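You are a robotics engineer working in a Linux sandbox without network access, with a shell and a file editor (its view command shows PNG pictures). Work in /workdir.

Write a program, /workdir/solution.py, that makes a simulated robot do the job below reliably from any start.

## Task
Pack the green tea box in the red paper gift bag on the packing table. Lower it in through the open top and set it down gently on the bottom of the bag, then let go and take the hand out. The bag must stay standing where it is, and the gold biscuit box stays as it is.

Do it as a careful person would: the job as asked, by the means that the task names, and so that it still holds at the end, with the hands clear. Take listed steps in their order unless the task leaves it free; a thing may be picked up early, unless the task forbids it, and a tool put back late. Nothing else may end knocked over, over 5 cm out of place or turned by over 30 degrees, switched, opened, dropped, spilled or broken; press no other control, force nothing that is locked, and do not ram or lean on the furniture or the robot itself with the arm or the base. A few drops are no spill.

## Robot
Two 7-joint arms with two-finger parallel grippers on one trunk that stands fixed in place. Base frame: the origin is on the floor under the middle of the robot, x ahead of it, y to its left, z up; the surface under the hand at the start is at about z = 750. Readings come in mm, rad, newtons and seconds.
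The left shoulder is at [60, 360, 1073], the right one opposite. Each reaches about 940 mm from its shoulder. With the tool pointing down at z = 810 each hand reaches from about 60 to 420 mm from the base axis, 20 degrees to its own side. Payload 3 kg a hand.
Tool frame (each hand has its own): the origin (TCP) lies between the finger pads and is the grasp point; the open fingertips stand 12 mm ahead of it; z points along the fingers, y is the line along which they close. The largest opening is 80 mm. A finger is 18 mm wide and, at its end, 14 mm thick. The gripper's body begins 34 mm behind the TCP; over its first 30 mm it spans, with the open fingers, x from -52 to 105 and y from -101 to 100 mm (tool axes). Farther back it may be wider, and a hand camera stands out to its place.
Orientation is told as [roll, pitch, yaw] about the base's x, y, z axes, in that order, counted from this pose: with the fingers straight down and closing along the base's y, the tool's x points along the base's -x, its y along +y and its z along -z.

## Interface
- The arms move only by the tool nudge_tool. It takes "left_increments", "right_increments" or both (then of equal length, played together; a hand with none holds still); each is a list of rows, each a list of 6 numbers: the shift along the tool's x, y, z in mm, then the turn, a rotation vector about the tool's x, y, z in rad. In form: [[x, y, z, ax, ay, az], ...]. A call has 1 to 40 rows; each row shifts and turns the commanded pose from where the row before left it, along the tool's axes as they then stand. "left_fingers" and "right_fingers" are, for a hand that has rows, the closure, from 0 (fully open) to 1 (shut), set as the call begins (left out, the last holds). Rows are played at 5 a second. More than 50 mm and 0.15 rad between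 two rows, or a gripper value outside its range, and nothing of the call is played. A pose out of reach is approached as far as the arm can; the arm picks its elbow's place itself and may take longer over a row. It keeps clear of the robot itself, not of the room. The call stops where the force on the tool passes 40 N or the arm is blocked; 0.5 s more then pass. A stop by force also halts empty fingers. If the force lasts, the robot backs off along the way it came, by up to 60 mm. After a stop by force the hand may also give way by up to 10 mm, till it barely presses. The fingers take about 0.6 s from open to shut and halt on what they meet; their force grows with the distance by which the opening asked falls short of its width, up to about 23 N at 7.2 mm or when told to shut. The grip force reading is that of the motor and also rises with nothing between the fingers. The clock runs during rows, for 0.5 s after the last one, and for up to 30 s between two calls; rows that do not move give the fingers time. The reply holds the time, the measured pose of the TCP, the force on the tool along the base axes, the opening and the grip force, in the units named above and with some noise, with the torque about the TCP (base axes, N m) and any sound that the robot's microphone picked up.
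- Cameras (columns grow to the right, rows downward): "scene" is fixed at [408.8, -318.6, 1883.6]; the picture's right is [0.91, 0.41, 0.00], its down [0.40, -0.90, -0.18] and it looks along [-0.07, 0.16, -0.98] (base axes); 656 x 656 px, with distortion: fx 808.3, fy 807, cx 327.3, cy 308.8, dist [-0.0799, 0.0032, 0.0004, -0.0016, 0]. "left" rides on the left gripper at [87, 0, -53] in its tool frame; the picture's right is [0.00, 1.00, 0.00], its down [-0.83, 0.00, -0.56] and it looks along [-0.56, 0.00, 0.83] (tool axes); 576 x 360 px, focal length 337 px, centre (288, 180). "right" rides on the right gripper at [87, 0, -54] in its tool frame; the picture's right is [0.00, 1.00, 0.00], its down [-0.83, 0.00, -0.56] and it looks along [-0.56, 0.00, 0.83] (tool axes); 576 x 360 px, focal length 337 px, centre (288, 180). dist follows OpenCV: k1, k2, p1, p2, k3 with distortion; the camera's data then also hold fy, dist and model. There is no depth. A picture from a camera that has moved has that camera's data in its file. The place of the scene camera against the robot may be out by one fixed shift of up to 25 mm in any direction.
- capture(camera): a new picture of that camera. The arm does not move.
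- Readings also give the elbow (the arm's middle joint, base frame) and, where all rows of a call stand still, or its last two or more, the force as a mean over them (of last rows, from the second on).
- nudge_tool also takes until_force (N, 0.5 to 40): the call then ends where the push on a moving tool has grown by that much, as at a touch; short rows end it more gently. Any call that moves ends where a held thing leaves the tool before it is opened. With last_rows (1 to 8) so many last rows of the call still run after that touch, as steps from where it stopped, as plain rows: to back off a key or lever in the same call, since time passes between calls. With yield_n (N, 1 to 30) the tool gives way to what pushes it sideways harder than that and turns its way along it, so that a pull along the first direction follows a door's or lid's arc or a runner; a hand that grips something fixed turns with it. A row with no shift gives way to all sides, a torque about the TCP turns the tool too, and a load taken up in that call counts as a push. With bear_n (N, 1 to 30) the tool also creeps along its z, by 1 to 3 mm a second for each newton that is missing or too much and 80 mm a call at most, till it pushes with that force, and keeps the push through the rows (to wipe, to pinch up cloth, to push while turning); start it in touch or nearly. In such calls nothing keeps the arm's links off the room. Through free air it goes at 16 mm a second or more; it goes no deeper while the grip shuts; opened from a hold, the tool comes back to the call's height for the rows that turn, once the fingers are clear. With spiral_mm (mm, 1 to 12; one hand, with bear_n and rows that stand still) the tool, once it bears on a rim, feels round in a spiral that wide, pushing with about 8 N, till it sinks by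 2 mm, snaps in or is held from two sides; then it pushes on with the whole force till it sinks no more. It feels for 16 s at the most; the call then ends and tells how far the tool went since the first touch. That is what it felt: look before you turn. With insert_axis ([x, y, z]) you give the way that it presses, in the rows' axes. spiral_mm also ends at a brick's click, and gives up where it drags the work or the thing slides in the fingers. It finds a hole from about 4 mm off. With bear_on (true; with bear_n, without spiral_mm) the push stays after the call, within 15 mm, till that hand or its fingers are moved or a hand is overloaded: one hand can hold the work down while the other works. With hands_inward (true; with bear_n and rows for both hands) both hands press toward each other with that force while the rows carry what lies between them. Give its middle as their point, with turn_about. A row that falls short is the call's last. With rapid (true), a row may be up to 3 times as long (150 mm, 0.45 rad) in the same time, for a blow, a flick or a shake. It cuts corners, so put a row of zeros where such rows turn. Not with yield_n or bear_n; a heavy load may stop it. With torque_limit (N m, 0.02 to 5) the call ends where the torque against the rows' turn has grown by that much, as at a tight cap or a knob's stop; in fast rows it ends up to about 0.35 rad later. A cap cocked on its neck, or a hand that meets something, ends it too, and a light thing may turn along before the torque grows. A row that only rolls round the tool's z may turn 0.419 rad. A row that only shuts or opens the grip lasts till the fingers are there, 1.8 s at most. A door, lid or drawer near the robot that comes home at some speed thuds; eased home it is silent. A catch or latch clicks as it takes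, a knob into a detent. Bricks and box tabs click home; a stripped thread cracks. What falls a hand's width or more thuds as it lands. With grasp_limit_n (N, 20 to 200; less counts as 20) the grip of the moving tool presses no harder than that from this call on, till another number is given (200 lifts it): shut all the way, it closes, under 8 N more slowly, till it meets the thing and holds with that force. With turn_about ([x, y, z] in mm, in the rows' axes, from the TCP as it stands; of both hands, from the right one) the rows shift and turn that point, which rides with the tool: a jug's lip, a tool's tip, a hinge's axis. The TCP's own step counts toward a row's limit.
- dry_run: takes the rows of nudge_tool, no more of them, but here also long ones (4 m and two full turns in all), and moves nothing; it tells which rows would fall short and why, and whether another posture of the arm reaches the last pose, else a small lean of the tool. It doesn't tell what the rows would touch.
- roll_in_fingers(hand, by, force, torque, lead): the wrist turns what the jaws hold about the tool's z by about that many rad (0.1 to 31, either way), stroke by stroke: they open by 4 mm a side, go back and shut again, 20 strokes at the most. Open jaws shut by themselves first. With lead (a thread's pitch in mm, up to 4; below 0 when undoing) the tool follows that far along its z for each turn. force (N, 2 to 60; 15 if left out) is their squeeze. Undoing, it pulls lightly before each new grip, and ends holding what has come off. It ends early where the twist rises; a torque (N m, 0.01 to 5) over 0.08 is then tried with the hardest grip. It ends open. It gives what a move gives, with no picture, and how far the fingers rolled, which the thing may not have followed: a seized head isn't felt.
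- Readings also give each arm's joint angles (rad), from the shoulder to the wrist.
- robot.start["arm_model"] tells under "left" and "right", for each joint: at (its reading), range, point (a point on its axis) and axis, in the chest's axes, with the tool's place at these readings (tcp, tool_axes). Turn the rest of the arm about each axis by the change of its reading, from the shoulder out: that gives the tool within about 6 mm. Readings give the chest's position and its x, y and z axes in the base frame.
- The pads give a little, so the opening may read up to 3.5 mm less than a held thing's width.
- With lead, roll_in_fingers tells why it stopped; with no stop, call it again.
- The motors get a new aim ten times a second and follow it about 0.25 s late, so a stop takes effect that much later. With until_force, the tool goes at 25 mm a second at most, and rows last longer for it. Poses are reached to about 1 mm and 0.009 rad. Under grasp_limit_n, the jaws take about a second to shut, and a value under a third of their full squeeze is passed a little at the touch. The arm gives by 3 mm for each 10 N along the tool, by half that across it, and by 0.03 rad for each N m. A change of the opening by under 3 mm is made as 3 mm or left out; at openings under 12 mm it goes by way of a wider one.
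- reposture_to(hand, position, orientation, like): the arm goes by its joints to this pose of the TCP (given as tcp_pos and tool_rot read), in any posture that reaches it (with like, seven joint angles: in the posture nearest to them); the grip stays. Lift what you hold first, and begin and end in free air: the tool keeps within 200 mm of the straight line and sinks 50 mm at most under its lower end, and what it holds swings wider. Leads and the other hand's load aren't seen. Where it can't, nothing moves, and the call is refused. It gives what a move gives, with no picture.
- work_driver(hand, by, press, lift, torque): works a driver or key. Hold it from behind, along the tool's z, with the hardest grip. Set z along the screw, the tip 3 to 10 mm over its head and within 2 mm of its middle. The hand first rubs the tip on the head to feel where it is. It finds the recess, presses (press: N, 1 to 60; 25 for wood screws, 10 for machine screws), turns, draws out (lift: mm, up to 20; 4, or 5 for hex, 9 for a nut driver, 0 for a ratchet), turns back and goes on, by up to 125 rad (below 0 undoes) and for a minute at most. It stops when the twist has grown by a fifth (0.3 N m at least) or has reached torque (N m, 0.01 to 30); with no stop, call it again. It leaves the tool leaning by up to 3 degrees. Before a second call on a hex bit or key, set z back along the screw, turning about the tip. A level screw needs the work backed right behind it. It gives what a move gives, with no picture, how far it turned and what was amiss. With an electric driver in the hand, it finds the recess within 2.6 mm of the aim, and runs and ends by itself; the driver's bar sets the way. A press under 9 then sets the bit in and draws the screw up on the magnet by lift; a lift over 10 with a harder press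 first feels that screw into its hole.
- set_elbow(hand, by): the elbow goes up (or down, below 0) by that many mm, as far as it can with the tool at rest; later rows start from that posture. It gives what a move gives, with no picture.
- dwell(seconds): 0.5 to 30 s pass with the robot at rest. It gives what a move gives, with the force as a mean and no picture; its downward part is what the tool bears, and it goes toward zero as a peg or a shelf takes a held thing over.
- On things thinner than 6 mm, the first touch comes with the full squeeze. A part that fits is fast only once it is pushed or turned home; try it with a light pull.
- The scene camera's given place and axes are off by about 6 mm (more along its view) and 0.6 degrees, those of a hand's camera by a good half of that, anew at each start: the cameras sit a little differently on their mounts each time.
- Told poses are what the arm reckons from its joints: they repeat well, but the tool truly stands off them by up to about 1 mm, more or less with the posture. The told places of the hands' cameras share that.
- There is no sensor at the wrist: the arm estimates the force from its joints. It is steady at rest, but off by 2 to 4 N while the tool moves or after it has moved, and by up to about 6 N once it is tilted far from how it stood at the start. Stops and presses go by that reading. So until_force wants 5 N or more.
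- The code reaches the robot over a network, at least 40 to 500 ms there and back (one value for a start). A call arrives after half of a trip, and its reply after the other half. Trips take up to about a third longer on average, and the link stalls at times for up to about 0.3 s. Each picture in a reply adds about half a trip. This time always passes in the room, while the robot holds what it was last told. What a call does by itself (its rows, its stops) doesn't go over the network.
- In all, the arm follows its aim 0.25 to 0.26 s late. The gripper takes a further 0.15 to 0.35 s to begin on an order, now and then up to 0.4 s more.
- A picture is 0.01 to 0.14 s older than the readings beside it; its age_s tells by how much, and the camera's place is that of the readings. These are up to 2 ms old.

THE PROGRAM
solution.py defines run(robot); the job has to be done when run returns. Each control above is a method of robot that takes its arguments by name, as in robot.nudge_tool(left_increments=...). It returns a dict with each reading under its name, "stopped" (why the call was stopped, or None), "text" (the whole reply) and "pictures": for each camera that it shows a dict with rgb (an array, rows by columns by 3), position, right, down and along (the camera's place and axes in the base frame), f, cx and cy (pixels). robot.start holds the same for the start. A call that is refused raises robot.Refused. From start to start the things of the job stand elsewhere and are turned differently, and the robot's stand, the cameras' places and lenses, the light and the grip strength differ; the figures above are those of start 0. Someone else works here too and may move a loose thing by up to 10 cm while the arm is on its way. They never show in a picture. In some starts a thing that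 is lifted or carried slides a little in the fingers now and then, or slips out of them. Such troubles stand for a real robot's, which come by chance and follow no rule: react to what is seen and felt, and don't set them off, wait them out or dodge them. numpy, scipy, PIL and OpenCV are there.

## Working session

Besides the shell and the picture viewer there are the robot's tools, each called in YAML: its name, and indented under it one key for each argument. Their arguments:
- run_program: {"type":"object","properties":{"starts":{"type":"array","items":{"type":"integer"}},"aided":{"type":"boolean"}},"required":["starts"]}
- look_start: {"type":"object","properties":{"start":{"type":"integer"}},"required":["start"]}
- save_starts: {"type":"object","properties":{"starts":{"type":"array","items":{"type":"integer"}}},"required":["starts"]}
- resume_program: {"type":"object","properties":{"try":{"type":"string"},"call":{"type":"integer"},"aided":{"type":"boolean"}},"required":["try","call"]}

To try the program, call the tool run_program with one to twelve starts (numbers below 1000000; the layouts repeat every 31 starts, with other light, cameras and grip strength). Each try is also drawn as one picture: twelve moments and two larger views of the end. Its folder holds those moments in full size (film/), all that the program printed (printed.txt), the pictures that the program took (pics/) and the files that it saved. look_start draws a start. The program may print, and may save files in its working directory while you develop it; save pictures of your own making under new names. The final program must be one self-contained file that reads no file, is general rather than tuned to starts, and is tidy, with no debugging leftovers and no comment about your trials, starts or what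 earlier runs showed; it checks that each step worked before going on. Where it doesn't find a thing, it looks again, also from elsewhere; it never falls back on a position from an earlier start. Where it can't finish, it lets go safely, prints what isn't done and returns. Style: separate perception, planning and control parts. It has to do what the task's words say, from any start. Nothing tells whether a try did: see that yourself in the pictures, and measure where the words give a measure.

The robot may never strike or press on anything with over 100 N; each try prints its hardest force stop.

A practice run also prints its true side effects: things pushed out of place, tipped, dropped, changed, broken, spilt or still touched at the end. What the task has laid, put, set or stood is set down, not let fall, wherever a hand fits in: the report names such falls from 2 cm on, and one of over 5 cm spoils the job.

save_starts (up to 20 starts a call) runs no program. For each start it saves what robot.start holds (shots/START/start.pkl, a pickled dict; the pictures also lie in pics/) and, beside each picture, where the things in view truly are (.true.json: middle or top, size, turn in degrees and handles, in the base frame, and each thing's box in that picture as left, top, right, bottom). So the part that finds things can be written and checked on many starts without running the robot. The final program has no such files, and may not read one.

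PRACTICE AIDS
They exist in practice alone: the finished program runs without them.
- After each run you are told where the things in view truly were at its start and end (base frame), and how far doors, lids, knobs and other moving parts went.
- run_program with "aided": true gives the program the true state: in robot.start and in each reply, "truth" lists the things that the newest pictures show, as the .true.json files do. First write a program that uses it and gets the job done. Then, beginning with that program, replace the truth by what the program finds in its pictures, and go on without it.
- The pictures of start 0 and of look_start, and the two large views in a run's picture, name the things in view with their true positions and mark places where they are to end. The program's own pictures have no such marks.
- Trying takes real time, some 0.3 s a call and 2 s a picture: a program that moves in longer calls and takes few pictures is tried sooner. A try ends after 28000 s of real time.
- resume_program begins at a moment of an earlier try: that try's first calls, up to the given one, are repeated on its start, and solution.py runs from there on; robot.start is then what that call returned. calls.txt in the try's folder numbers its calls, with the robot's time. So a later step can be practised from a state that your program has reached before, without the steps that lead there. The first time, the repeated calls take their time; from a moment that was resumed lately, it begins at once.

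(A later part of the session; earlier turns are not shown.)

```bash
cd /workdir; cat src/0_head.py; cat src/1_perception.py
```

```text
"""Pack the green tea box in the red paper gift bag.

The hand with its camera is as wide as the bag's mouth, and the bag is deeper than the hand is long.
So the box is gripped near one upper corner with the hand leaning towards its camera: the lean keeps
the forearm above the rim and lets the hand enter one side after the other. It goes in beside the
cord handle, which hangs into the middle of the bag.

Lengths are in mm, angles in rad, places in the base frame. The parts: shapes, perception, planning,
control, and the job itself.
"""
from copy import copy
from dataclasses import dataclass, replace
from functools import cached_property
from itertools import accumulate, islice, product

import cv2
import numpy as np
from scipy.ndimage import map_coordinates
from scipy.optimize import least_squares
from scipy.spatial.distance import cdist
from scipy.spatial.transform import Rotation

# ======================================================================================================
# Shapes
# ======================================================================================================

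HANDS = ("left", "right")
UP = np.array([0.0, 0.0, 1.0])
TABLE_Z = 750.0
RIM_Z = TABLE_Z + 296.0     # where the pale lining meets the red edge
BAG_SIZE = (368.0, 166.0, 305.0)

# Length, width and height of a box as it stands upright, lies on its narrow side or lies flat.
UPRIGHT, ON_SIDE, FLAT = (90.0, 45.0, 130.0), (130.0, 45.0, 90.0), (130.0, 90.0, 45.0)

# The rim from above, anticlockwise: x along the bag, y away from the robot. The ends are folded in.
HALF_RIM = np.array([[0, -73], [75, -70], [150, -68], [182, -69.5], [171.5, -35], [161, 0], [171.5, 35],
                     [182, 68.5], [150, 69.5], [75, 76], [0, 80.5]])
RIM_OUTLINE = np.vstack([HALF_RIM, HALF_RIM[-2:0:-1] * [-1, 1]])


def direction(angle):
    return np.array([np.cos(angle), np.sin(angle), 0.0])


def yaw_matrix(angle):
    cos, sin = np.cos(angle), np.sin(angle)
    return np.array([[cos, -sin, 0.0], [sin, cos, 0.0], [0.0, 0.0, 1.0]])


def turn_matrix(vector):
    return cv2.Rodrigues(np.asarray(vector, float))[0]


def turn_vector(matrix):
    return Rotation.from_matrix(matrix).as_rotvec()


def azimuth(vector):
    return float(np.arctan2(vector[1], vector[0]))


def wrap(angle, period=2 * np.pi):
    return (angle + period / 2) % period - period / 2


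def at_height(point, z):
    return np.array([point[0], point[1], z], float)


def flat_distance(a, b):
    return float(np.hypot(a[0] - b[0], a[1] - b[1]))


@dataclass(frozen=True, eq=False)
class Frame:
    """A measured tool pose; the columns of axes are the tool's x, y and z."""
    point: np.ndarray
    axes: np.ndarray


@dataclass(frozen=True, eq=False)
class Pose:
    """A tool pose, told by how it differs from one with the fingers straight down.

    heading is the azimuth of the side that carries the camera; lean tilts the wrist to that side, and
    roll tilts it to the right of that.
    """
    point: np.ndarray
    heading: float
    lean: float
    roll: float = 0.0

    @cached_property
    def axes(self):
        return yaw_matrix(self.heading) @ turn_matrix([0, self.lean, 0]) @ turn_matrix([np.pi + self.roll, 0, 0])

    @staticmethod
    def of(frame):
        heading, lean, roll = Rotation.from_matrix(frame.axes).as_euler("ZYX")
        return Pose(frame.point, heading, lean, wrap(roll - np.pi))

    def shifted(self, shift):
        return replace(self, point=self.point + shift)

    def raised_to(self, z):
        return replace(self, point=at_height(self.point, z))

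    def backed(self, distance):
        return self.shifted(-distance * self.axes[:, 2])

    def going_with(self, box, moved):
        """The pose that is to the moved box what this one is to the box."""
        turn = wrap(moved.yaw - box.yaw, np.pi)
        return replace(self, point=moved.centre + yaw_matrix(turn) @ (self.point - box.centre), heading=self.heading + turn)

    def towards(self, goal, share, swing):
        """That share of the way to the goal, on which the heading turns by swing in all."""
        return Pose(self.point + share * (goal.point - self.point), self.heading + share * swing,
                    self.lean + share * (goal.lean - self.lean), self.roll + share * (goal.roll - self.roll))

    def steps_to(self, goal, shift, turn):
        """Even steps to the goal, none longer than shift and turn; the heading takes the short way."""
        swing = wrap(goal.heading - self.heading)
        angle = np.linalg.norm([swing, goal.lean - self.lean, goal.roll - self.roll])
        count = max(1, int(np.ceil(max(np.linalg.norm(goal.point - self.point) / shift, angle / turn))))
        return [self.towards(goal, share, swing) for share in np.arange(1, count + 1) / count]


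@dataclass(frozen=True, eq=False)
class Block:
    """A cuboid; the columns of axes run along its length, width and height."""
    centre: np.ndarray
    axes: np.ndarray
    size: tuple

    SIGNS = np.array(list(product((-0.5, 0.5), repeat=3)))

    @staticmethod
    def resting(place, yaw, size):
        return Block(at_height(place, TABLE_Z + size[2] / 2), yaw_matrix(yaw), size)

    @property
    def yaw(self):
        return azimuth(self.axes[:, 0])

    @property
    def corners(self):
        return self.centre + (self.SIGNS * self.size) @ self.axes.T

    def distance(self, points):
        """Signed distance of points from the surface."""
        beyond = np.abs((points - self.centre) @ self.axes) - np.array(self.size) / 2
        return np.linalg.norm(np.maximum(beyond, 0), axis=-1) + np.minimum(beyond.max(axis=-1), 0)

    def seen_from(self, tool):
        """The same cuboid in the frame of a tool."""
        return Block((self.centre - tool.point) @ tool.axes, tool.axes.T @ self.axes, self.size)

    def carried_by(self, tool):
        """The inverse of seen_from."""
        return Block(tool.point + tool.axes @ self.centre, tool.axes @ self.axes, self.size)


@dataclass(frozen=True, eq=False)
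class Bag:
    """The standing bag: the middle of its rim and the direction of its length."""
    centre: np.ndarray
    yaw: float

    def point(self, along, across, height):
        return at_height(self.centre, TABLE_Z) + yaw_matrix(self.yaw) @ [along, across, height]

    @property
    def rim(self):
        return self.centre + RIM_OUTLINE @ yaw_matrix(self.yaw)[:, :2].T

    @property
    def rim_points(self):
        return np.linspace(self.rim, np.roll(self.rim, -1, axis=0), 8, endpoint=False).reshape(-1, 3)

    @property
    def block(self):
        return Block.resting(self.centre, self.yaw, BAG_SIZE)

    def holds(self, box):
        return self.block.distance(box.centre) < -20.0


def displacement(thing, other, radius):
    """How far the ends of a box or bag of that half length lie from those of the other."""
    return flat_distance(thing.centre, other.centre) + radius * abs(wrap(thing.yaw - other.yaw, np.pi))


# ======================================================================================================
# Perception
# ======================================================================================================

MOUNT_SPREAD = np.array([2.0, 2.0, 4.0, 0.002, 0.002, 0.004])   # how far a camera may sit off its told place
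FINGER_LINE = 0.22        # a hand camera sees its own fingers below this many focal lengths under the centre
GLOSS_SINE = 0.7          # an upright printed face mirrors the table unless it is seen more steeply than this
PAD_OUTLINE = np.array([[10, 0, 7.8], [10, 8.5, 7.8], [10, 8.5, -7], [10, 7.5, -7], [1, 7.5, -7]])
PAD_EDGES = ((0, 1), (1, 2), (3, 4))
WORKSPACE = ((100.0, 1200.0), (-1050.0, 1050.0))


class View:
    """One picture with its camera, and maps of the colours that matter."""

    def __init__(self, picture, on_hand, mount):
        self.origin = np.array(picture["position"], float)
        self.axes = Rotation.from_matrix(np.column_stack([picture[k] for k in ("right", "down", "along")])).as_matrix()
        self.mount = mount
        self.lens = np.array([[picture["f"], 0, picture["cx"]],
                              [0, picture.get("fy", picture["f"]), picture["cy"]], [0, 0, 1]], float)
        self.distortion = np.array(picture.get("dist", np.zeros(5)), float)
        self.height, self.width = picture["rgb"].shape[:2]
        self.free_rows = min(self.height, int(picture["cy"] + FINGER_LINE * picture["f"])) if on_hand else self.height

        light = np.log(cv2.GaussianBlur(picture["rgb"].astype(np.float32), (0, 0), 0.7) + 4)
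        self.brightness = light[..., 1]
        self.redness, self.blueness = light[..., 0] - light[..., 1], light[..., 2] - light[..., 1]
        wood = (np.abs(self.redness - 0.2) < 0.12) & (np.abs(self.blueness + 0.55) < 0.25)
        self.wood_blueness = float(np.median(self.blueness[wood])) if wood.sum() > 500 else -0.55
        self.magenta = self.redness + 0.5 * self.blueness
        vivid = np.clip(np.minimum(-self.magenta - 0.2, -self.redness + 0.05) / 0.4, 0, 1)
        in_glare = np.clip(np.minimum(-self.redness, 0.3 - self.blueness) / 0.25, 0, 1)
        near_vivid = cv2.dilate(cv2.erode((vivid > 0.5).astype(np.uint8), np.ones((3, 3))), np.ones((63, 63)))
        self.green = np.maximum(vivid, in_glare * near_vivid)
        self.gold = (np.clip((self.wood_blueness - self.blueness - 0.12) / 0.36, 0, 1)
                     * np.clip((0.65 - self.redness) / 0.2, 0, 1) * np.clip((self.redness + 0.05) / 0.15, 0, 1))
        self.red = (self.redness > 0.5) & (self.magenta > 0.2)
        self.paper = (self.blueness > -0.42) & (np.abs(self.redness - 0.03) < 0.15)
        self.warmth = np.clip(self.redness - 0.3 * self.blueness, 0, 0.9)

    def mounted(self, mount):
        view = copy(self)
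        view.mount = mount
        return view

    def frame(self, mount=None):
        """The camera's origin and axes, corrected for how it sits on its mount."""
        mount = self.mount if mount is None else mount
        return self.origin + self.axes @ mount[:3], self.axes @ turn_matrix(mount[3:])

    def project(self, points, mount=None):
        """Pixels of points; far outside the picture for what is behind or beside the camera."""
        origin, axes = self.frame(mount)
        local = (points - origin) @ axes
        x, y = np.clip(local[:, :2] / np.maximum(local[:, 2:], 1.0), -50, 50).T
        k1, k2, p1, p2, k3 = self.distortion
        r = np.minimum(x * x + y * y, 1.0)
        scale = 1 + r * (k1 + r * (k2 + r * k3))
        near = r < 1.0
        u = x * scale + near * (2 * p1 * x * y + p2 * (r + 2 * x * x))
        v = y * scale + near * (2 * p2 * x * y + p1 * (r + 2 * y * y))
        return np.column_stack([u, v]) * np.diag(self.lens)[:2] + self.lens[:2, 2] - 0.5

    def on_level(self, pixels, z):
        """Where the rays of the pixels meet the level z."""
        origin, axes = self.frame()
        flat = cv2.undistortPoints(np.reshape(pixels, (-1, 1, 2)) + 0.5, self.lens, self.distortion)[:, 0]
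        rays = np.column_stack([flat, np.ones(len(flat))]) @ axes.T
        return origin + rays * ((z - origin[2]) / np.minimum(rays[:, 2:], -1e-3))

    def shows(self, pixels, margin=0.0, rows=None):
        limit = np.array([self.width, rows or self.free_rows]) - 1 - margin
        return np.all((pixels >= margin) & (pixels <= limit), axis=-1)

    @staticmethod
    def sample(image, pixels):
        return map_coordinates(np.asarray(image, np.float32), [pixels[..., 1], pixels[..., 0]], order=1, mode="nearest")


def in_workspace(point):
    return all(low < value < high for value, (low, high) in zip(point, WORKSPACE))


def level_grid(cell, z, border=0.0):
    """Points all over the workspace at that height, by x and y."""
    xs, ys = (np.arange(low - border, high + border, cell) for low, high in WORKSPACE)
    return np.stack(np.meshgrid(xs, ys, [z], indexing="ij"), axis=-1)[:, :, 0]


# ---- Fitting outlines to edges -----------------------------------------------------------------------

@dataclass
class Outline:
    """Samples on the edges of a model, each a weighted mean of the model's vertices."""
    weights: np.ndarray
    pixels: np.ndarray
    normals: np.ndarray

    @staticmethod
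    def of(view, vertices, edges, count):
        """Sample each edge (from, to, a point on its inner side) count(from, to) times; the normals point outward."""
        weights, tangents, insides = [np.zeros((0, len(vertices)))], [np.zeros((0, 3))], [np.zeros((0, 3))]
        for a, b, inside in edges:
            share = np.linspace(0, 1, 2 * count(a, b) + 1)[1::2]
            rows = np.zeros((len(share), len(vertices)))
            rows[:, a], rows[:, b] = 1 - share, share
            weights.append(rows)
            tangents.append(np.tile(vertices[b] - vertices[a], (len(share), 1)))
            insides.append(np.tile(inside, (len(share), 1)))
        weights, tangents, insides = np.vstack(weights), np.vstack(tangents), np.vstack(insides)
        points = weights @ vertices
        pixels = view.project(points)
        normals = (view.project(points + 0.01 * tangents) - pixels)[:, ::-1] * [1, -1]
        normals /= np.linalg.norm(normals, axis=1, keepdims=True) + 1e-9
        inward = view.project(points + 0.01 * (insides - points)) - pixels
        normals *= -np.sign(np.sum(normals * inward, axis=1, keepdims=True))
        return Outline(weights, pixels, normals)

    def select(self, keep):
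        return Outline(self.weights[keep], self.pixels[keep], self.normals[keep])

    def snapped(self, image, reach, least_step):
        """The samples moved along their normals to where the image rises most; those without an edge go."""
        offsets = np.arange(-reach - 2, reach + 2.1, 0.5)
        line = self.pixels[:, None] + offsets[:, None] * self.normals[:, None]
        beside = self.normals[:, None, ::-1] * [1, -1]
        profile = sum(View.sample(image, line + k * beside) for k in (-1, 0, 1)) / 3
        step, offsets = profile[:, 6:] - profile[:, :-6], offsets[3:-3]
        best = np.argmax((step * (1 - 0.3 * np.abs(offsets) / reach))[:, 1:-1], axis=1) + 1
        before, peak, after = (step[np.arange(len(best)), best + k] for k in (-1, 0, 1))
        refined = offsets[best] + np.clip(0.25 * (after - before) / np.maximum(2 * peak - before - after, 1e-6), -0.5, 0.5)
        return Outline(self.weights, self.pixels + refined[:, None] * self.normals, self.normals).select(peak > least_step)

    def misfit(self, view, vertices, mount=None):
        return np.sum((view.project(self.weights @ vertices, mount) - self.pixels) * self.normals, axis=1)


def robust(misfit, scale):
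    """Residuals whose squares grow only slowly beyond scale."""
    return np.sign(misfit) * scale * np.sqrt(np.log1p((misfit / scale) ** 2))


def solve(residuals, start, spread):
    """Least squares for a correction that is expected to stay within spread of zero."""
    scaled = least_squares(lambda x: np.concatenate([residuals(x * spread), x]), start / spread, method="lm", max_nfev=400)
    return scaled.x * spread


# ---- The hand camera's place on its mount ------------------------------------------------------------

def fit_mount(view, tool, opening):
    """The correction to a hand camera's told place that puts the black finger pads where it sees them, or None."""
    pad = PAD_OUTLINE + [0, opening / 2, 0]
    pads = [tool.point + (pad * [1, side, 1]) @ tool.axes.T for side in (1, -1)]
    vertices = np.vstack(pads)
    edges = [(len(pad) * k + a, len(pad) * k + b, pads[k].mean(axis=0)) for k in (0, 1) for a, b in PAD_EDGES]
    outline = Outline.of(view, vertices, edges, lambda a, b: 12)

    def contrast(mount):
        pixels = view.project(outline.weights @ vertices, mount)
        outside, inside = (view.sample(view.brightness, pixels + k * outline.normals) for k in (4, -4))
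        return np.clip(outside - inside, -0.7, 0.7).sum()

    across, along = np.arange(-7.5, 8, 1.5), np.arange(-12, 13, 3)
    mount = max((np.array([*shift, 0, 0, 0]) for shift in product(across, across, along)), key=contrast)
    for reach in (6, 4, 3):
        outline = Outline.of(view.mounted(mount), vertices, edges, lambda a, b: 12)
        found = outline.select(view.shows(outline.pixels, 3, view.height)).snapped(view.brightness, reach, 0.2)
        mount = solve(lambda x: robust(found.misfit(view, vertices, x), reach / 4), mount, MOUNT_SPREAD)
    return mount if np.sum(np.abs(found.misfit(view, vertices, mount)) < 1.0) > 36 else None


# ---- Boxes -------------------------------------------------------------------------------------------

def faces_shown(view, block):
    """By corner and axis, whether that face is in sight, and whether it shows the box's colour for sure."""
    eye, size = (view.frame()[0] - block.centre) @ block.axes, np.array(block.size)
    ahead = 2 * Block.SIGNS * eye - size / 2
    glossy = (size == size.min()) & (np.abs(block.axes[2]) < 0.7)
    return ahead > 0, ahead > glossy * GLOSS_SINE * np.linalg.norm(eye)


def silhouette(view, block):
    """The edges of a box that bound its colour in the picture."""
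    (in_sight, coloured), corners, edges = faces_shown(view, block), block.corners, []
    for a, (axis, step) in product(range(8), enumerate((4, 2, 1))):
        faces = [other for other in range(3) if other != axis and in_sight[a, other]]
        if not a & step and len(faces) == 1 and coloured[a, faces[0]]:
            edges.append((a, a + step, corners[coloured[:, faces[0]]].mean(axis=0)))
    pixels = view.project(corners)
    return Outline.of(view, corners, edges, lambda a, b: int(np.clip(np.linalg.norm(pixels[a] - pixels[b]) / 3, 1, 120)))


def fit_block(view, colour, make_block, spread, reaches, rows=None):
    """Fit make_block(x) to the border of a colour; gives the block and how many samples were (matched, in view)."""
    x = np.zeros(len(spread))
    for reach in reaches:
        outline = silhouette(view, make_block(x))
        outline = outline.select(view.shows(outline.pixels, 3, rows))
        edges = outline.snapped(-colour, reach, 0.25)
        if len(edges.pixels) < 10:
            return make_block(x), 0, len(outline.pixels)
        x = solve(lambda y: robust(edges.misfit(view, make_block(y).corners), reach / 3), x, np.array(spread))
    block = make_block(x)
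    return block, int(np.sum(np.abs(edges.misfit(view, block.corners)) < reaches[-1] / 2)), len(outline.pixels)


def drawn(view, block, faces):
    """The mask of where the picture would show those faces, each given as a choice of corners."""
    mask = np.zeros((view.height, view.width), np.uint8)
    corners = np.round(view.project(block.corners) * 8).astype(np.int32)
    for face in faces:
        if face.any():
            cv2.fillConvexPoly(mask, cv2.convexHull(corners[face]), 1, shift=3)
    return mask[:view.free_rows] > 0


def overlap(view, block, blob):
    """How well a box and a patch of its colour cover each other, from 0 to 1."""
    coloured, whole = drawn(view, block, faces_shown(view, block)[1].T), drawn(view, block, [np.ones(8, bool)])
    blob = blob[:view.free_rows]
    return np.sum(whole & blob) / max(np.sum(coloured | blob), 1)


def colour_blobs(view, colour):
    """The patches of a colour that could be a box within reach, as (mask, middle pixel), the largest first."""
    mask = cv2.morphologyEx((colour > 0.5).astype(np.uint8), cv2.MORPH_OPEN, np.ones((3, 3)))
    mask = cv2.morphologyEx(mask, cv2.MORPH_CLOSE, np.ones((5, 5)))
    mask[view.free_rows:] = 0
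    count, labels, stats, middles = cv2.connectedComponentsWithStats(mask)
    blobs = []
    for i in sorted(range(1, count), key=lambda i: -stats[i, cv2.CC_STAT_AREA]):
        place = view.on_level(middles[i], TABLE_Z + 70)[0]
        area = stats[i, cv2.CC_STAT_AREA] * (np.linalg.norm(place - view.origin) / view.lens[0, 0]) ** 2
        if in_workspace(place) and 1200 < area < 60000:
            blobs.append((labels == i, middles[i]))
    return blobs[:4]


@dataclass
class Sighting:
    block: Block
    match: float      # 0 to 1: how well the cuboid explains the picture
    whole: bool       # all of it lies in the picture


def sight_box(view, colour, sizes):
    """The best explanation of a colour in the picture by a box resting on the table, or None."""
    sightings = []
    for (blob, middle), size in product(colour_blobs(view, colour), sizes):
        places = view.on_level(np.array([middle, middle]), TABLE_Z + size[2] * np.array([[0.6], [0.9]]))
        guesses = [Block.resting(place, yaw, size) for place in places for yaw in np.arange(0, np.pi, np.pi / 18)]
        for guess in sorted(guesses, key=lambda block: -overlap(view, block, blob))[:2]:
            sighting = refit_box(view, colour, guess)
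            sighting.match = (sighting.match + overlap(view, sighting.block, blob)) / 2
            sightings.append(sighting)
    return max(sightings, key=lambda s: s.match, default=None)


def best_box(sightings, least_match):
    """The box of the best sighting that is good enough, or None; one that is cut off counts for less."""
    good = [sighting for sighting in sightings if sighting and sighting.match > least_match]
    return max(good, key=lambda sighting: sighting.match + 0.3 * sighting.whole).block if good else None


def refit_box(view, colour, guess, reaches=(10, 6, 3)):
    """Fit the place and turn of a resting box, starting from a guess."""
    def moved(x):
        return Block.resting(guess.centre[:2] + x[:2], guess.yaw + x[2], guess.size)

    block, matched, in_view = fit_block(view, colour, moved, (20.0, 20.0, 0.3), reaches)
    return Sighting(block, matched / max(in_view, 30), bool(view.shows(view.project(block.corners), 2).all()))


def sight_held_box(view, tool, expected):
    """The box between the fingers, in the tool's frame, or None; it can only slide and swing in their plane."""
    def moved(x):
        swing = turn_matrix([0, x[3], 0])
        return Block(swing @ expected.centre + x[:3], swing @ expected.axes, expected.size).carried_by(tool)

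    block, matched, in_view = fit_block(view, view.green, moved, (10.0, 3.0, 10.0, 0.2), (90, 60, 40, 20, 10, 6), view.height)
    return block.seen_from(tool) if matched > max(0.5 * in_view, 30) else None


# ---- The bag -----------------------------------------------------------------------------------------

def guess_bag(view):
    """Search the level of the rim for a red line round a pale inside; gives (score, bag)."""
    cell, half = 6.0, 36
    grid = level_grid(cell, RIM_Z, 200.0)
    pixels = view.project(grid.reshape(-1, 3))
    seen = view.shows(pixels)

    ridge = cv2.morphologyEx(view.redness, cv2.MORPH_TOPHAT, np.ones((7, 7))) > 0.15
    red = (view.red | (ridge & (view.redness > 0.28))).astype(np.uint8)
    border = cv2.dilate(red, np.ones((7, 7))) & cv2.dilate(view.paper.astype(np.uint8), np.ones((9, 9)))
    line, inside = ((view.sample(image, pixels) * seen).reshape(grid.shape[:2]).astype(np.float32)
                    for image in (border, view.paper - 0.7 - view.red))
    line = cv2.GaussianBlur(cv2.dilate(line, np.ones((2, 2)), anchor=(0, 0)), (0, 0), 0.8)

    best = (-np.inf, None)
    for yaw in np.arange(0, np.pi, np.pi / 45):
        corners = np.round((RIM_OUTLINE @ yaw_matrix(yaw)[:2, :2].T / cell + half)[:, ::-1]).astype(np.int32)
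        ring, area = np.zeros((2, 2 * half + 1, 2 * half + 1), np.float32)
        cv2.polylines(ring, [corners], True, 1)
        cv2.fillPoly(area, [corners], 1)
        score = cv2.filter2D(line, -1, ring / ring.sum()) + 0.6 * cv2.filter2D(inside, -1, area / area.sum())
        if score.max() > best[0]:
            centre = grid[np.unravel_index(np.argmax(score), score.shape)]
            best = (float(score.max()), Bag(centre, yaw if direction(yaw + np.pi / 2) @ centre > 0 else yaw - np.pi))
    return best


@dataclass
class RimFit:
    bag: Bag
    match: float      # the share of the rim in view that was found where the fit has it
    length: float     # how much of the rim was found there
    ends: float       # how much of that lies on the folded ends, which fix the place along the bag


def fit_rim(view, guess, reaches=(14, 9, 5, 3), spacing=5.0):
    """Fit the bag's place to the line where its lining ends, starting from a guess."""
    def moved(x):
        return Bag(guess.centre + [x[0], x[1], 0], guess.yaw + x[2])

    hidden = cv2.dilate((view.green > 0.5).astype(np.uint8), np.ones((9, 9)))
    x = np.zeros(3)
    for reach in reaches:
        rim = moved(x).rim
        edges = [(i, (i + 1) % len(rim), rim.mean(axis=0)) for i in range(len(rim))]
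        outline = Outline.of(view, rim, edges, lambda a, b: round(np.linalg.norm(rim[a] - rim[b]) / spacing))
        outline = outline.select(view.shows(outline.pixels, 4) & (view.sample(hidden, outline.pixels) < 0.5))
        found = outline.snapped(view.warmth, reach, 0.1)
        if len(found.pixels) < 10:
            return RimFit(guess, 0.0, 0.0, 0.0)
        x = solve(lambda y: robust(found.misfit(view, moved(y).rim), reach / 3), x, np.array([30.0, 30.0, 0.2]))
    good = np.abs(found.misfit(view, moved(x).rim)) < 2.5
    on_ends = found.weights @ (np.abs(RIM_OUTLINE[:, 1]) < 60) > 0
    return RimFit(moved(x), good.sum() / len(outline.pixels), spacing * good.sum(), spacing * np.sum(good & on_ends))


# ---- The table ---------------------------------------------------------------------------------------

def plain_wood(view):
    """The mask of where a picture shows the table's wood, smooth and of the same hue as round about."""
    wood = (view.redness > 0.05) & (view.redness < 0.45) & (np.abs(view.blueness - view.wood_blueness) < 0.3)
    smooth = cv2.morphologyEx(view.brightness, cv2.MORPH_GRADIENT, np.ones((3, 3))) < 0.3
    hue = np.clip(128 + 400 * cv2.GaussianBlur(view.magenta, (0, 0), 2), 0, 255).astype(np.uint8)
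    other_wood = cv2.morphologyEx(cv2.subtract(hue, cv2.medianBlur(hue, 71)), cv2.MORPH_OPEN, np.ones((9, 9))) > 18
    return cv2.erode((wood & smooth & ~other_wood).astype(np.uint8), np.ones((3, 3)))


class Clutter:
    """Whatever may lie round the tea box: it fills the space, as high as small things get, that no picture sees through."""
    CELL, LEVELS = 5.0, TABLE_Z + np.array([0.0, 20.0, 35.0, 55.0, 85.0])

    def __init__(self, views, tea):
        grid = level_grid(self.CELL, TABLE_Z)
        points, woods = grid.reshape(-1, 3), [plain_wood(view) for view in views]
        self.corner, self.rooms = grid[0, 0, :2], []
        free = (tea.distance(points) < 20.0).reshape(grid.shape[:2]).astype(np.uint8)
        for level in self.LEVELS[:-1]:
            for view, wood in zip(views, woods):
                pixels = view.project(points + (level - TABLE_Z) * UP)
                free |= (view.shows(pixels) & (view.sample(wood, pixels) > 0.5)).reshape(free.shape)
            free = cv2.morphologyEx(cv2.morphologyEx(free, cv2.MORPH_CLOSE, np.ones((3, 3))), cv2.MORPH_OPEN, np.ones((5, 5)))
            patches = cv2.connectedComponents(free, connectivity=4)[1]
            free = (patches == patches.flat[np.argmin(tea.distance(points + UP))]).astype(np.uint8)
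            self.rooms.append(self.CELL * cv2.distanceTransform(free, cv2.DIST_L2, 5))

    def distance(self, points):
        cells = (points[:, :2] - self.corner).T / self.CELL
        return np.min([np.hypot(map_coordinates(room, cells, order=1), np.maximum(points[:, 2] - top, 0))
                       for room, top in zip(self.rooms, self.LEVELS[1:])], axis=0)
```

```bash
cd /workdir; sed -n 1,340p src/2_planning.py
```

```text
# ======================================================================================================
# Planning
# ======================================================================================================

FULL_OPENING = 80.0
CAMERA_IN_TOOL = np.array([87.0, 0.0, -54.0])
CAMERA_SLANT = np.radians(34.2)     # between the hand camera's view and the fingers
LOOK_AHEAD = np.radians(8.5)        # the middle of the picture's free part lies this far above its centre
TRAVEL_Z = RIM_Z + 45.0             # the lowest point of hand and load stays above this on the way
FLOORS = (TABLE_Z + 20.0, TABLE_Z + 150.0, TRAVEL_Z)    # a load goes no higher than it has to
PARKING_Z, PARKING_RADIUS = RIM_Z + 280.0, 320.0        # of an idle hand, from its shoulder
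PILLAR_SIZE = (150.0, 150.0, 480.0)                     # what of an arm stays round its shoulder in any posture
STAND_OFF = 85.0                    # from where a grasp is checked, along the fingers
RELEASE_OPENING = 56.0
AMPLE = 12.0                        # the room left to things that are not to be touched
MARGINS = ((AMPLE, 6.0), (1.0,), (-8.0,))               # less will do where things stand too close for more

PACKING_LEAN = np.radians(22.0)
PACKING_OFFSET, PACKING_DEPTH = 28.0, 9.0     # the grip's place: behind the box's middle, below its top
ENTRY_ALONG = 56.0                            # the hand passes between the cord handle and the bag's end

# The way in: the TCP's place across the bag, its height, and how much of an eased lean may still be left.
# The box enters in the middle, the hand steps back to let the camera in, then forward for its rear housing.
ENTRY = ((-28, 460, 1.0), (-28, 370, 0.8), (-28, 310, 0.45), (-51, 292, 0), (-51, 268, 0), (-39, 248, 0), (-39, 225, 0),
         (-43, 180, 0))

# Tipping a flat box up: one fingertip hooks behind it while the other presses on its top. Each row holds the
# box's turn, the hook's shift outward and upward from its circle round the front edge, and the hand's roll.
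HOOK = np.array([0.0, -40.0, 12.0])
HOOK_BEARING, HOOK_RADIUS, PIVOT_AHEAD = np.radians(19.8), 95.7, 50.0
TIPPING = ((0, -13, 5, -9), (0, 0, 5, -9), (0, 0, -8.5, -9), (0, 0, -8.5, -9), (12, 0, -8.5, 3), (24, 0, -8, 15),
           (36, 0, -5, 27), (48, 0, -1, 35), (60, 0, 0, 36), (72, 0, 2, 36), (86, 0, 6, 36))

# Dragging a box under the fingertips: they lean, so as to bear on it with an edge, and turn it only along a wide bend.
FINGERTIP = np.array([9.0, 7.0, 12.0])
DRAG_OPENINGS, DRAG_BEND = (64.0, 30.0), 120.0

# Spheres (x, y, z, radius) in the tool's frame: palm, rear housing, camera and flange; one finger; the wrist.
HAND_SPHERES = np.array([*([0, y, z, 26] for y in (-76, -38, 0, 38, 76) for z in (-61, -88)),
                         [-40, 0, -65, 23], [92.5, 0, -68, 18.5], [55, 0, -85, 12], [0, 70, -133, 27], [0, -70, -133, 27],
                         [0, 0, -140, 46], [0, 0, -190, 50], [0, 0, -240, 50]], float)
FINGER_SPHERES = np.array([*([x, 7, z, 7] for x in (-3, 3) for z in (4, -7)), [0, 11, -19, 10], [0, 15, -31, 11]], float)
BOX_EDGES = np.array([p for p in product(np.linspace(-0.5, 0.5, 5), repeat=3) if np.sum(np.abs(p) == 0.5) > 1])


@dataclass
class Scene:
    bag: Bag = None
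    tea: Block = None
    gold: Block = None
    clutter: Clutter = None

    @property
    def bystanders(self):
        """What no part of the robot may touch while it handles the tea box."""
        return [thing for thing in (self.bag and self.bag.block, self.gold, self.clutter) if thing]

    @property
    def everything(self):
        return self.bystanders + [self.tea] * bool(self.tea)


def as_spheres(points):
    return np.column_stack([points, np.zeros(len(points))])


def edge_spheres(box):
    return as_spheres(box.centre + (BOX_EDGES * box.size) @ box.axes.T)


def hand_spheres(pose, opening):
    finger = FINGER_SPHERES + [0, opening / 2, 0, 0]
    spheres = np.vstack([HAND_SPHERES, finger, finger * [1, -1, 1, 1]])
    return np.column_stack([pose.point + spheres[:, :3] @ pose.axes.T, spheres[:, 3]])


def lowest(spheres):
    return np.min(spheres[:, 2] - spheres[:, 3])


def gap_to(spheres, obstacles):
    return min((np.min(obstacle.distance(spheres[:, :3]) - spheres[:, 3]) for obstacle in obstacles), default=np.inf)


def gap_between(spheres, others):
    return np.min(cdist(spheres[:, :3], others[:, :3]) - spheres[:, 3:] - others[:, 3])


def first_of(plans):
    return next(filter(None, plans), None)


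# ---- One arm -----------------------------------------------------------------------------------------

class Chain:
    """The kinematics of one arm."""

    def __init__(self, hand, model, chest, joints, tool):
        self.hand, self.tool = hand, Frame(np.zeros(3), np.eye(3))
        self.outward = 1.0 if hand == "left" else -1.0
        self.rest = np.array(model["at"], float)
        self.points = chest.point + np.array(model["point"]) @ chest.axes.T
        self.axes = np.array(model["axis"]) @ chest.axes.T
        self.axes /= np.linalg.norm(self.axes, axis=1, keepdims=True)
        self.low, self.high = (np.array(model["range"]) + [0.15, -0.15]).T
        self.middle = (self.low + self.high) / 2
        self.low[[3, 5]] = 0.62, 0.2        # a straight elbow or wrist can't follow a line
        self.pillars = [Block.resting(self.shoulder * [1, side, 1], 0.0, PILLAR_SIZE) for side in (1, -1)]
        self.twists = np.zeros((len(self.rest), 4, 4))
        self.twists[:, :3, :3] = np.cross(np.eye(3), self.axes[:, None])
        self.twists[:, :3, 3] = np.cross(self.points, self.axes)
        moved = self.forward(joints)[2]
        self.tool = Frame((tool.point - moved.point) @ moved.axes, moved.axes.T @ tool.axes)
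        points, _, stretched = self.forward(np.where(np.arange(len(joints)) == 3, self.low, joints))
        self.span, self.wrist = np.linalg.norm(points[5] - self.shoulder), (points[5] - stretched.point) @ stretched.axes

    @property
    def shoulder(self):
        return self.points[0]

    def forward(self, joints):
        """The points and axes of the joints, and the tool's frame."""
        angles = (joints - self.rest)[:, None, None]
        turns = np.eye(4) + np.sin(angles) * self.twists + (1 - np.cos(angles)) * (self.twists @ self.twists)
        links = np.array(list(accumulate(turns, np.matmul)))
        turned, shifts = links[:, :3, :3], links[:, :3, 3]
        return ((turned @ self.points[..., None])[..., 0] + shifts, (turned @ self.axes[..., None])[..., 0],
                Frame(turned[-1] @ self.tool.point + shifts[-1], turned[-1] @ self.tool.axes))

    def is_too_far(self, pose):
        """Whether the wrist would have to be farther from the shoulder than the arm is long."""
        x, y, z = (self.shoulder - pose.point) @ pose.axes
        return np.hypot(np.hypot(x, y) - np.hypot(*self.wrist[:2]), z - self.wrist[2]) > self.span + 3.0

    def track(self, joints, pose, length=500.0):
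        """The nearest joints that give the pose, or None."""
        for _ in range(10):
            points, axes, tool = self.forward(joints)
            error = np.concatenate([(pose.point - tool.point) / length, cv2.Rodrigues(pose.axes @ tool.axes.T)[0][:, 0]])
            if np.linalg.norm(error) < 2e-3:
                return joints
            jacobian = np.hstack([np.cross(axes, tool.point - points) / length, axes]).T
            joints = joints + jacobian.T @ np.linalg.solve(jacobian @ jacobian.T + 1e-4 * np.eye(6), error)
        return None

    def link_spheres(self, joints):
        points, axes, _ = self.forward(joints)
        wrist, bulge = points[5], -78 * self.outward * axes[5]
        along_forearm = np.linspace(points[3], wrist, 5)[:-1] + np.outer([0, 0.2, 0.6, 0.9], bulge)
        centres = np.vstack([np.linspace(points[0], points[2], 4)[1:], along_forearm, wrist, wrist + bulge / 2, wrist + bulge])
        return np.column_stack([centres, [70] * 3 + [70, 60, 45, 42] + [52] * 3])


@dataclass(frozen=True, eq=False)
class Stance:
    """An arm's state: where it is, how far its fingers are open and what they hold, in the tool's frame."""
    chain: Chain
    pose: Pose
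    joints: np.ndarray
    opening: float = FULL_OPENING
    load: Block = None

    def tool_spheres(self, pose):
        """Hand and load, were the hand in that pose."""
        hand = hand_spheres(pose, self.opening)
        return np.vstack([hand, edge_spheres(self.load.carried_by(pose))]) if self.load else hand

    @cached_property
    def spheres(self):
        return np.vstack([self.tool_spheres(self.pose), self.chain.link_spheres(self.joints)])

    @property
    def room_to_pillars(self):
        """What is left over the room that hand and wrist need from them."""
        hand, wrist = self.spheres[:len(HAND_SPHERES)], self.spheres[-3:]
        return min(gap_to(hand, self.chain.pillars) - 50.0, gap_to(wrist, self.chain.pillars) - 10.0)

    def above(self, pose, floor=TRAVEL_Z):
        """That pose, raised as far as hand and load need to be above the floor."""
        return pose.shifted(max(floor - lowest(self.tool_spheres(pose)), 0) * UP)


@dataclass
class Motion:
    start: Stance
    waypoints: list
    stances: list     # close together along the way

    @property
    def hand(self):
        return self.start.chain.hand

    @property
    def end(self):
        return self.stances[-1]

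    @property
    def spheres(self):
        return np.vstack([stance.spheres for stance in self.stances])

    def keeps_clear(self, obstacles, margin):
        """Whether it stays that far from each obstacle, or draws away from one that it begins nearer to."""
        for obstacle in obstacles:
            at_start = gap_to(self.start.spheres, [obstacle]) - 1.0
            for stance in self.stances:
                gone = flat_distance(stance.pose.point, self.start.pose.point)
                if gap_to(stance.spheres, [obstacle]) < min(margin, at_start + 0.1 * gone):
                    return False
        return (lowest(self.spheres) > TABLE_Z - 10.0
                and min(stance.room_to_pillars for stance in self.stances) > min(0.0, self.start.room_to_pillars - 1.0))


def follow(stance, waypoints):
    """The motion along the waypoints, or None if the arm can't make it."""
    if any(map(stance.chain.is_too_far, waypoints)):
        return None
    low, high = np.minimum(stance.chain.low, stance.joints - 0.02), np.maximum(stance.chain.high, stance.joints + 0.02)
    stances = [stance]
    for waypoint in waypoints:
        for pose in stances[-1].pose.steps_to(waypoint, 25.0 if stance.load else 50.0, 0.25):
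            joints = stance.chain.track(stances[-1].joints, pose)
            if joints is None or np.any((joints < low) | (joints > high)):
                return None
            stances.append(replace(stance, pose=pose, joints=joints))
    return Motion(stance, list(waypoints), stances[1:])


def repostured(stance, swivel):
    """The same pose, reached from the arm's plainest posture with the upper arm turned by swivel; or None."""
    chain = stance.chain
    joints = np.array([azimuth(stance.pose.point - chain.shoulder) - swivel, 0.0, swivel, 1.6, 0.0, 1.5, chain.middle[6]])
    motion = follow(replace(stance, pose=Pose.of(chain.forward(joints)[2]), joints=joints), [stance.pose])
    return motion and motion.end


# ---- Free motions ------------------------------------------------------------------------------------

def plan_travel(stance, goal, obstacles, margin=AMPLE, floor=TRAVEL_Z):
    """Up to the floor, over and down to the goal, turning whichever way round the wrist allows."""
    start, end = stance.above(stance.pose, floor), stance.above(goal, floor)
    if stance.chain.is_too_far(goal) or stance.chain.is_too_far(end):
        return None
    short = wrap(end.heading - start.heading)
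    inward = at_height(stance.chain.shoulder - (start.point + end.point) / 2, 0)
    swings = [short] + [short - np.copysign(2 * np.pi, short)] * (floor >= TRAVEL_Z)
    for detour, swing in product((0.0, 0.2, -0.3), swings):
        over = [start.towards(end, share, swing).shifted(np.sin(np.pi * share) * detour * inward) for share in np.linspace(0, 1, 7)]
        motion = follow(stance, [stance.above(pose, floor) for pose in over] + [goal])
        if motion and motion.keeps_clear(obstacles, margin):
            return motion
    return None


def can_leave(stance, way):
    """Whether the arm can go that way and then straight up."""
    motion = follow(stance, way + [stance.above(way[-1])])
    return bool(motion) and motion.keeps_clear([], 0.0)


def plan_stroke(stance, way, obstacles, margin):
    """The motion along that way, if it keeps clear and the arm can rise from its end."""
    motion = follow(stance, way)
    return motion if motion and motion.keeps_clear(obstacles, margin) and can_leave(motion.end, way[-1:]) else None


def plan_lift(stance, obstacles):
    """Take hand and load up over the bag's height, drifting away from whatever stands close."""
    def drifting(drift):
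        clear = stance.pose.shifted(drift + 60 * UP)
        return [clear, stance.above(clear)]

    def crowding(drift):
        way = [stance.pose] + drifting(drift)
        gaps = [gap_to(stance.tool_spheres(pose), obstacles) for a, b in zip(way, way[1:]) for pose in a.steps_to(b, 25.0, 1.0)]
        return np.sum(np.maximum(25.0 - np.array(gaps), 0) ** 2) + np.linalg.norm(drift)

    drifts = [np.zeros(3)] + [25.0 * direction(stance.pose.heading + k * np.pi / 4) for k in range(8)]
    return first_of(follow(stance, drifting(drift)) for drift in sorted(drifts, key=crowding)[:3])


def look_pose(target, heading, distance, slant):
    """The pose whose camera sees the target from that distance, and that far from straight above on its own side."""
    pose = Pose(target + distance * (np.cos(slant) * UP + np.sin(slant) * direction(heading)),
                heading, slant - CAMERA_SLANT + LOOK_AHEAD)
    return pose.shifted(-pose.axes @ CAMERA_IN_TOOL)


def plan_look(stances, target, headings, distance, obstacles):
    """A motion to see the target from as nearly above as an arm can; earlier stances are preferred."""
    for slants, stance in product(((0, -12, 12), (-24, 24, -36, 36)), stances):
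        near_first = sorted(headings, key=lambda heading: abs(wrap(heading - stance.pose.heading)))
        for slant, heading in product(np.radians(slants), near_first):
            motion = plan_travel(stance, stance.above(look_pose(target, heading, distance, slant), TRAVEL_Z + 30), obstacles)
            if motion:
                return motion
    return None


def plan_giving_way(idle, busy, swept, obstacles, margin):
    """The shortest motion that takes the idle arm out of the space that the busy one is going to sweep.

    The hand ends high and near its own shoulder, where no furniture stands; it rises last if the busy arm is above it.
    """
    shoulder = at_height(idle.chain.shoulder, PARKING_Z)
    bearing, needed = azimuth(idle.pose.point - shoulder), min(margin, gap_between(idle.spheres, busy.spheres)) - 10
    for swing, turn in product(idle.chain.outward * np.radians(np.arange(0, 130, 10)), (0.0, 1.0, -1.0)):
        pose = Pose(shoulder + PARKING_RADIUS * direction(bearing + swing), idle.pose.heading + swing + turn, 0.0)
        if gap_between(idle.tool_spheres(pose), swept) < margin + 30:
            continue
        for z in (PARKING_Z, idle.above(pose.raised_to(TRAVEL_Z)).point[2]):
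            away = plan_travel(idle, pose.raised_to(z), obstacles)
            motion = away and follow(idle, away.waypoints + [pose])
            if motion and gap_between(motion.end.spheres, swept) > margin and gap_between(motion.spheres, busy.spheres) > needed:
                return motion
    return None


# ---- Picking up and putting down ---------------------------------------------------------------------

@dataclass(frozen=True, eq=False)
class Grip:
    """How the fingers take a resting box across its width."""
    heading: float      # about the box's length, one way or the other
    lean: float
    offset: float       # of the TCP from the box's middle, away from the camera
    depth: float        # of the TCP below the box's top
    opening: float

    def on(self, box):
        heading = self.heading + wrap(box.yaw - self.heading, np.pi)
        top = box.centre + box.size[2] / 2 * UP
        return Pose(top - self.offset * direction(heading) - self.depth * UP, heading, self.lean)


@dataclass
class Pick:
    grip: Grip
    approach: Motion
    descent: Motion
    loaded: Stance
```

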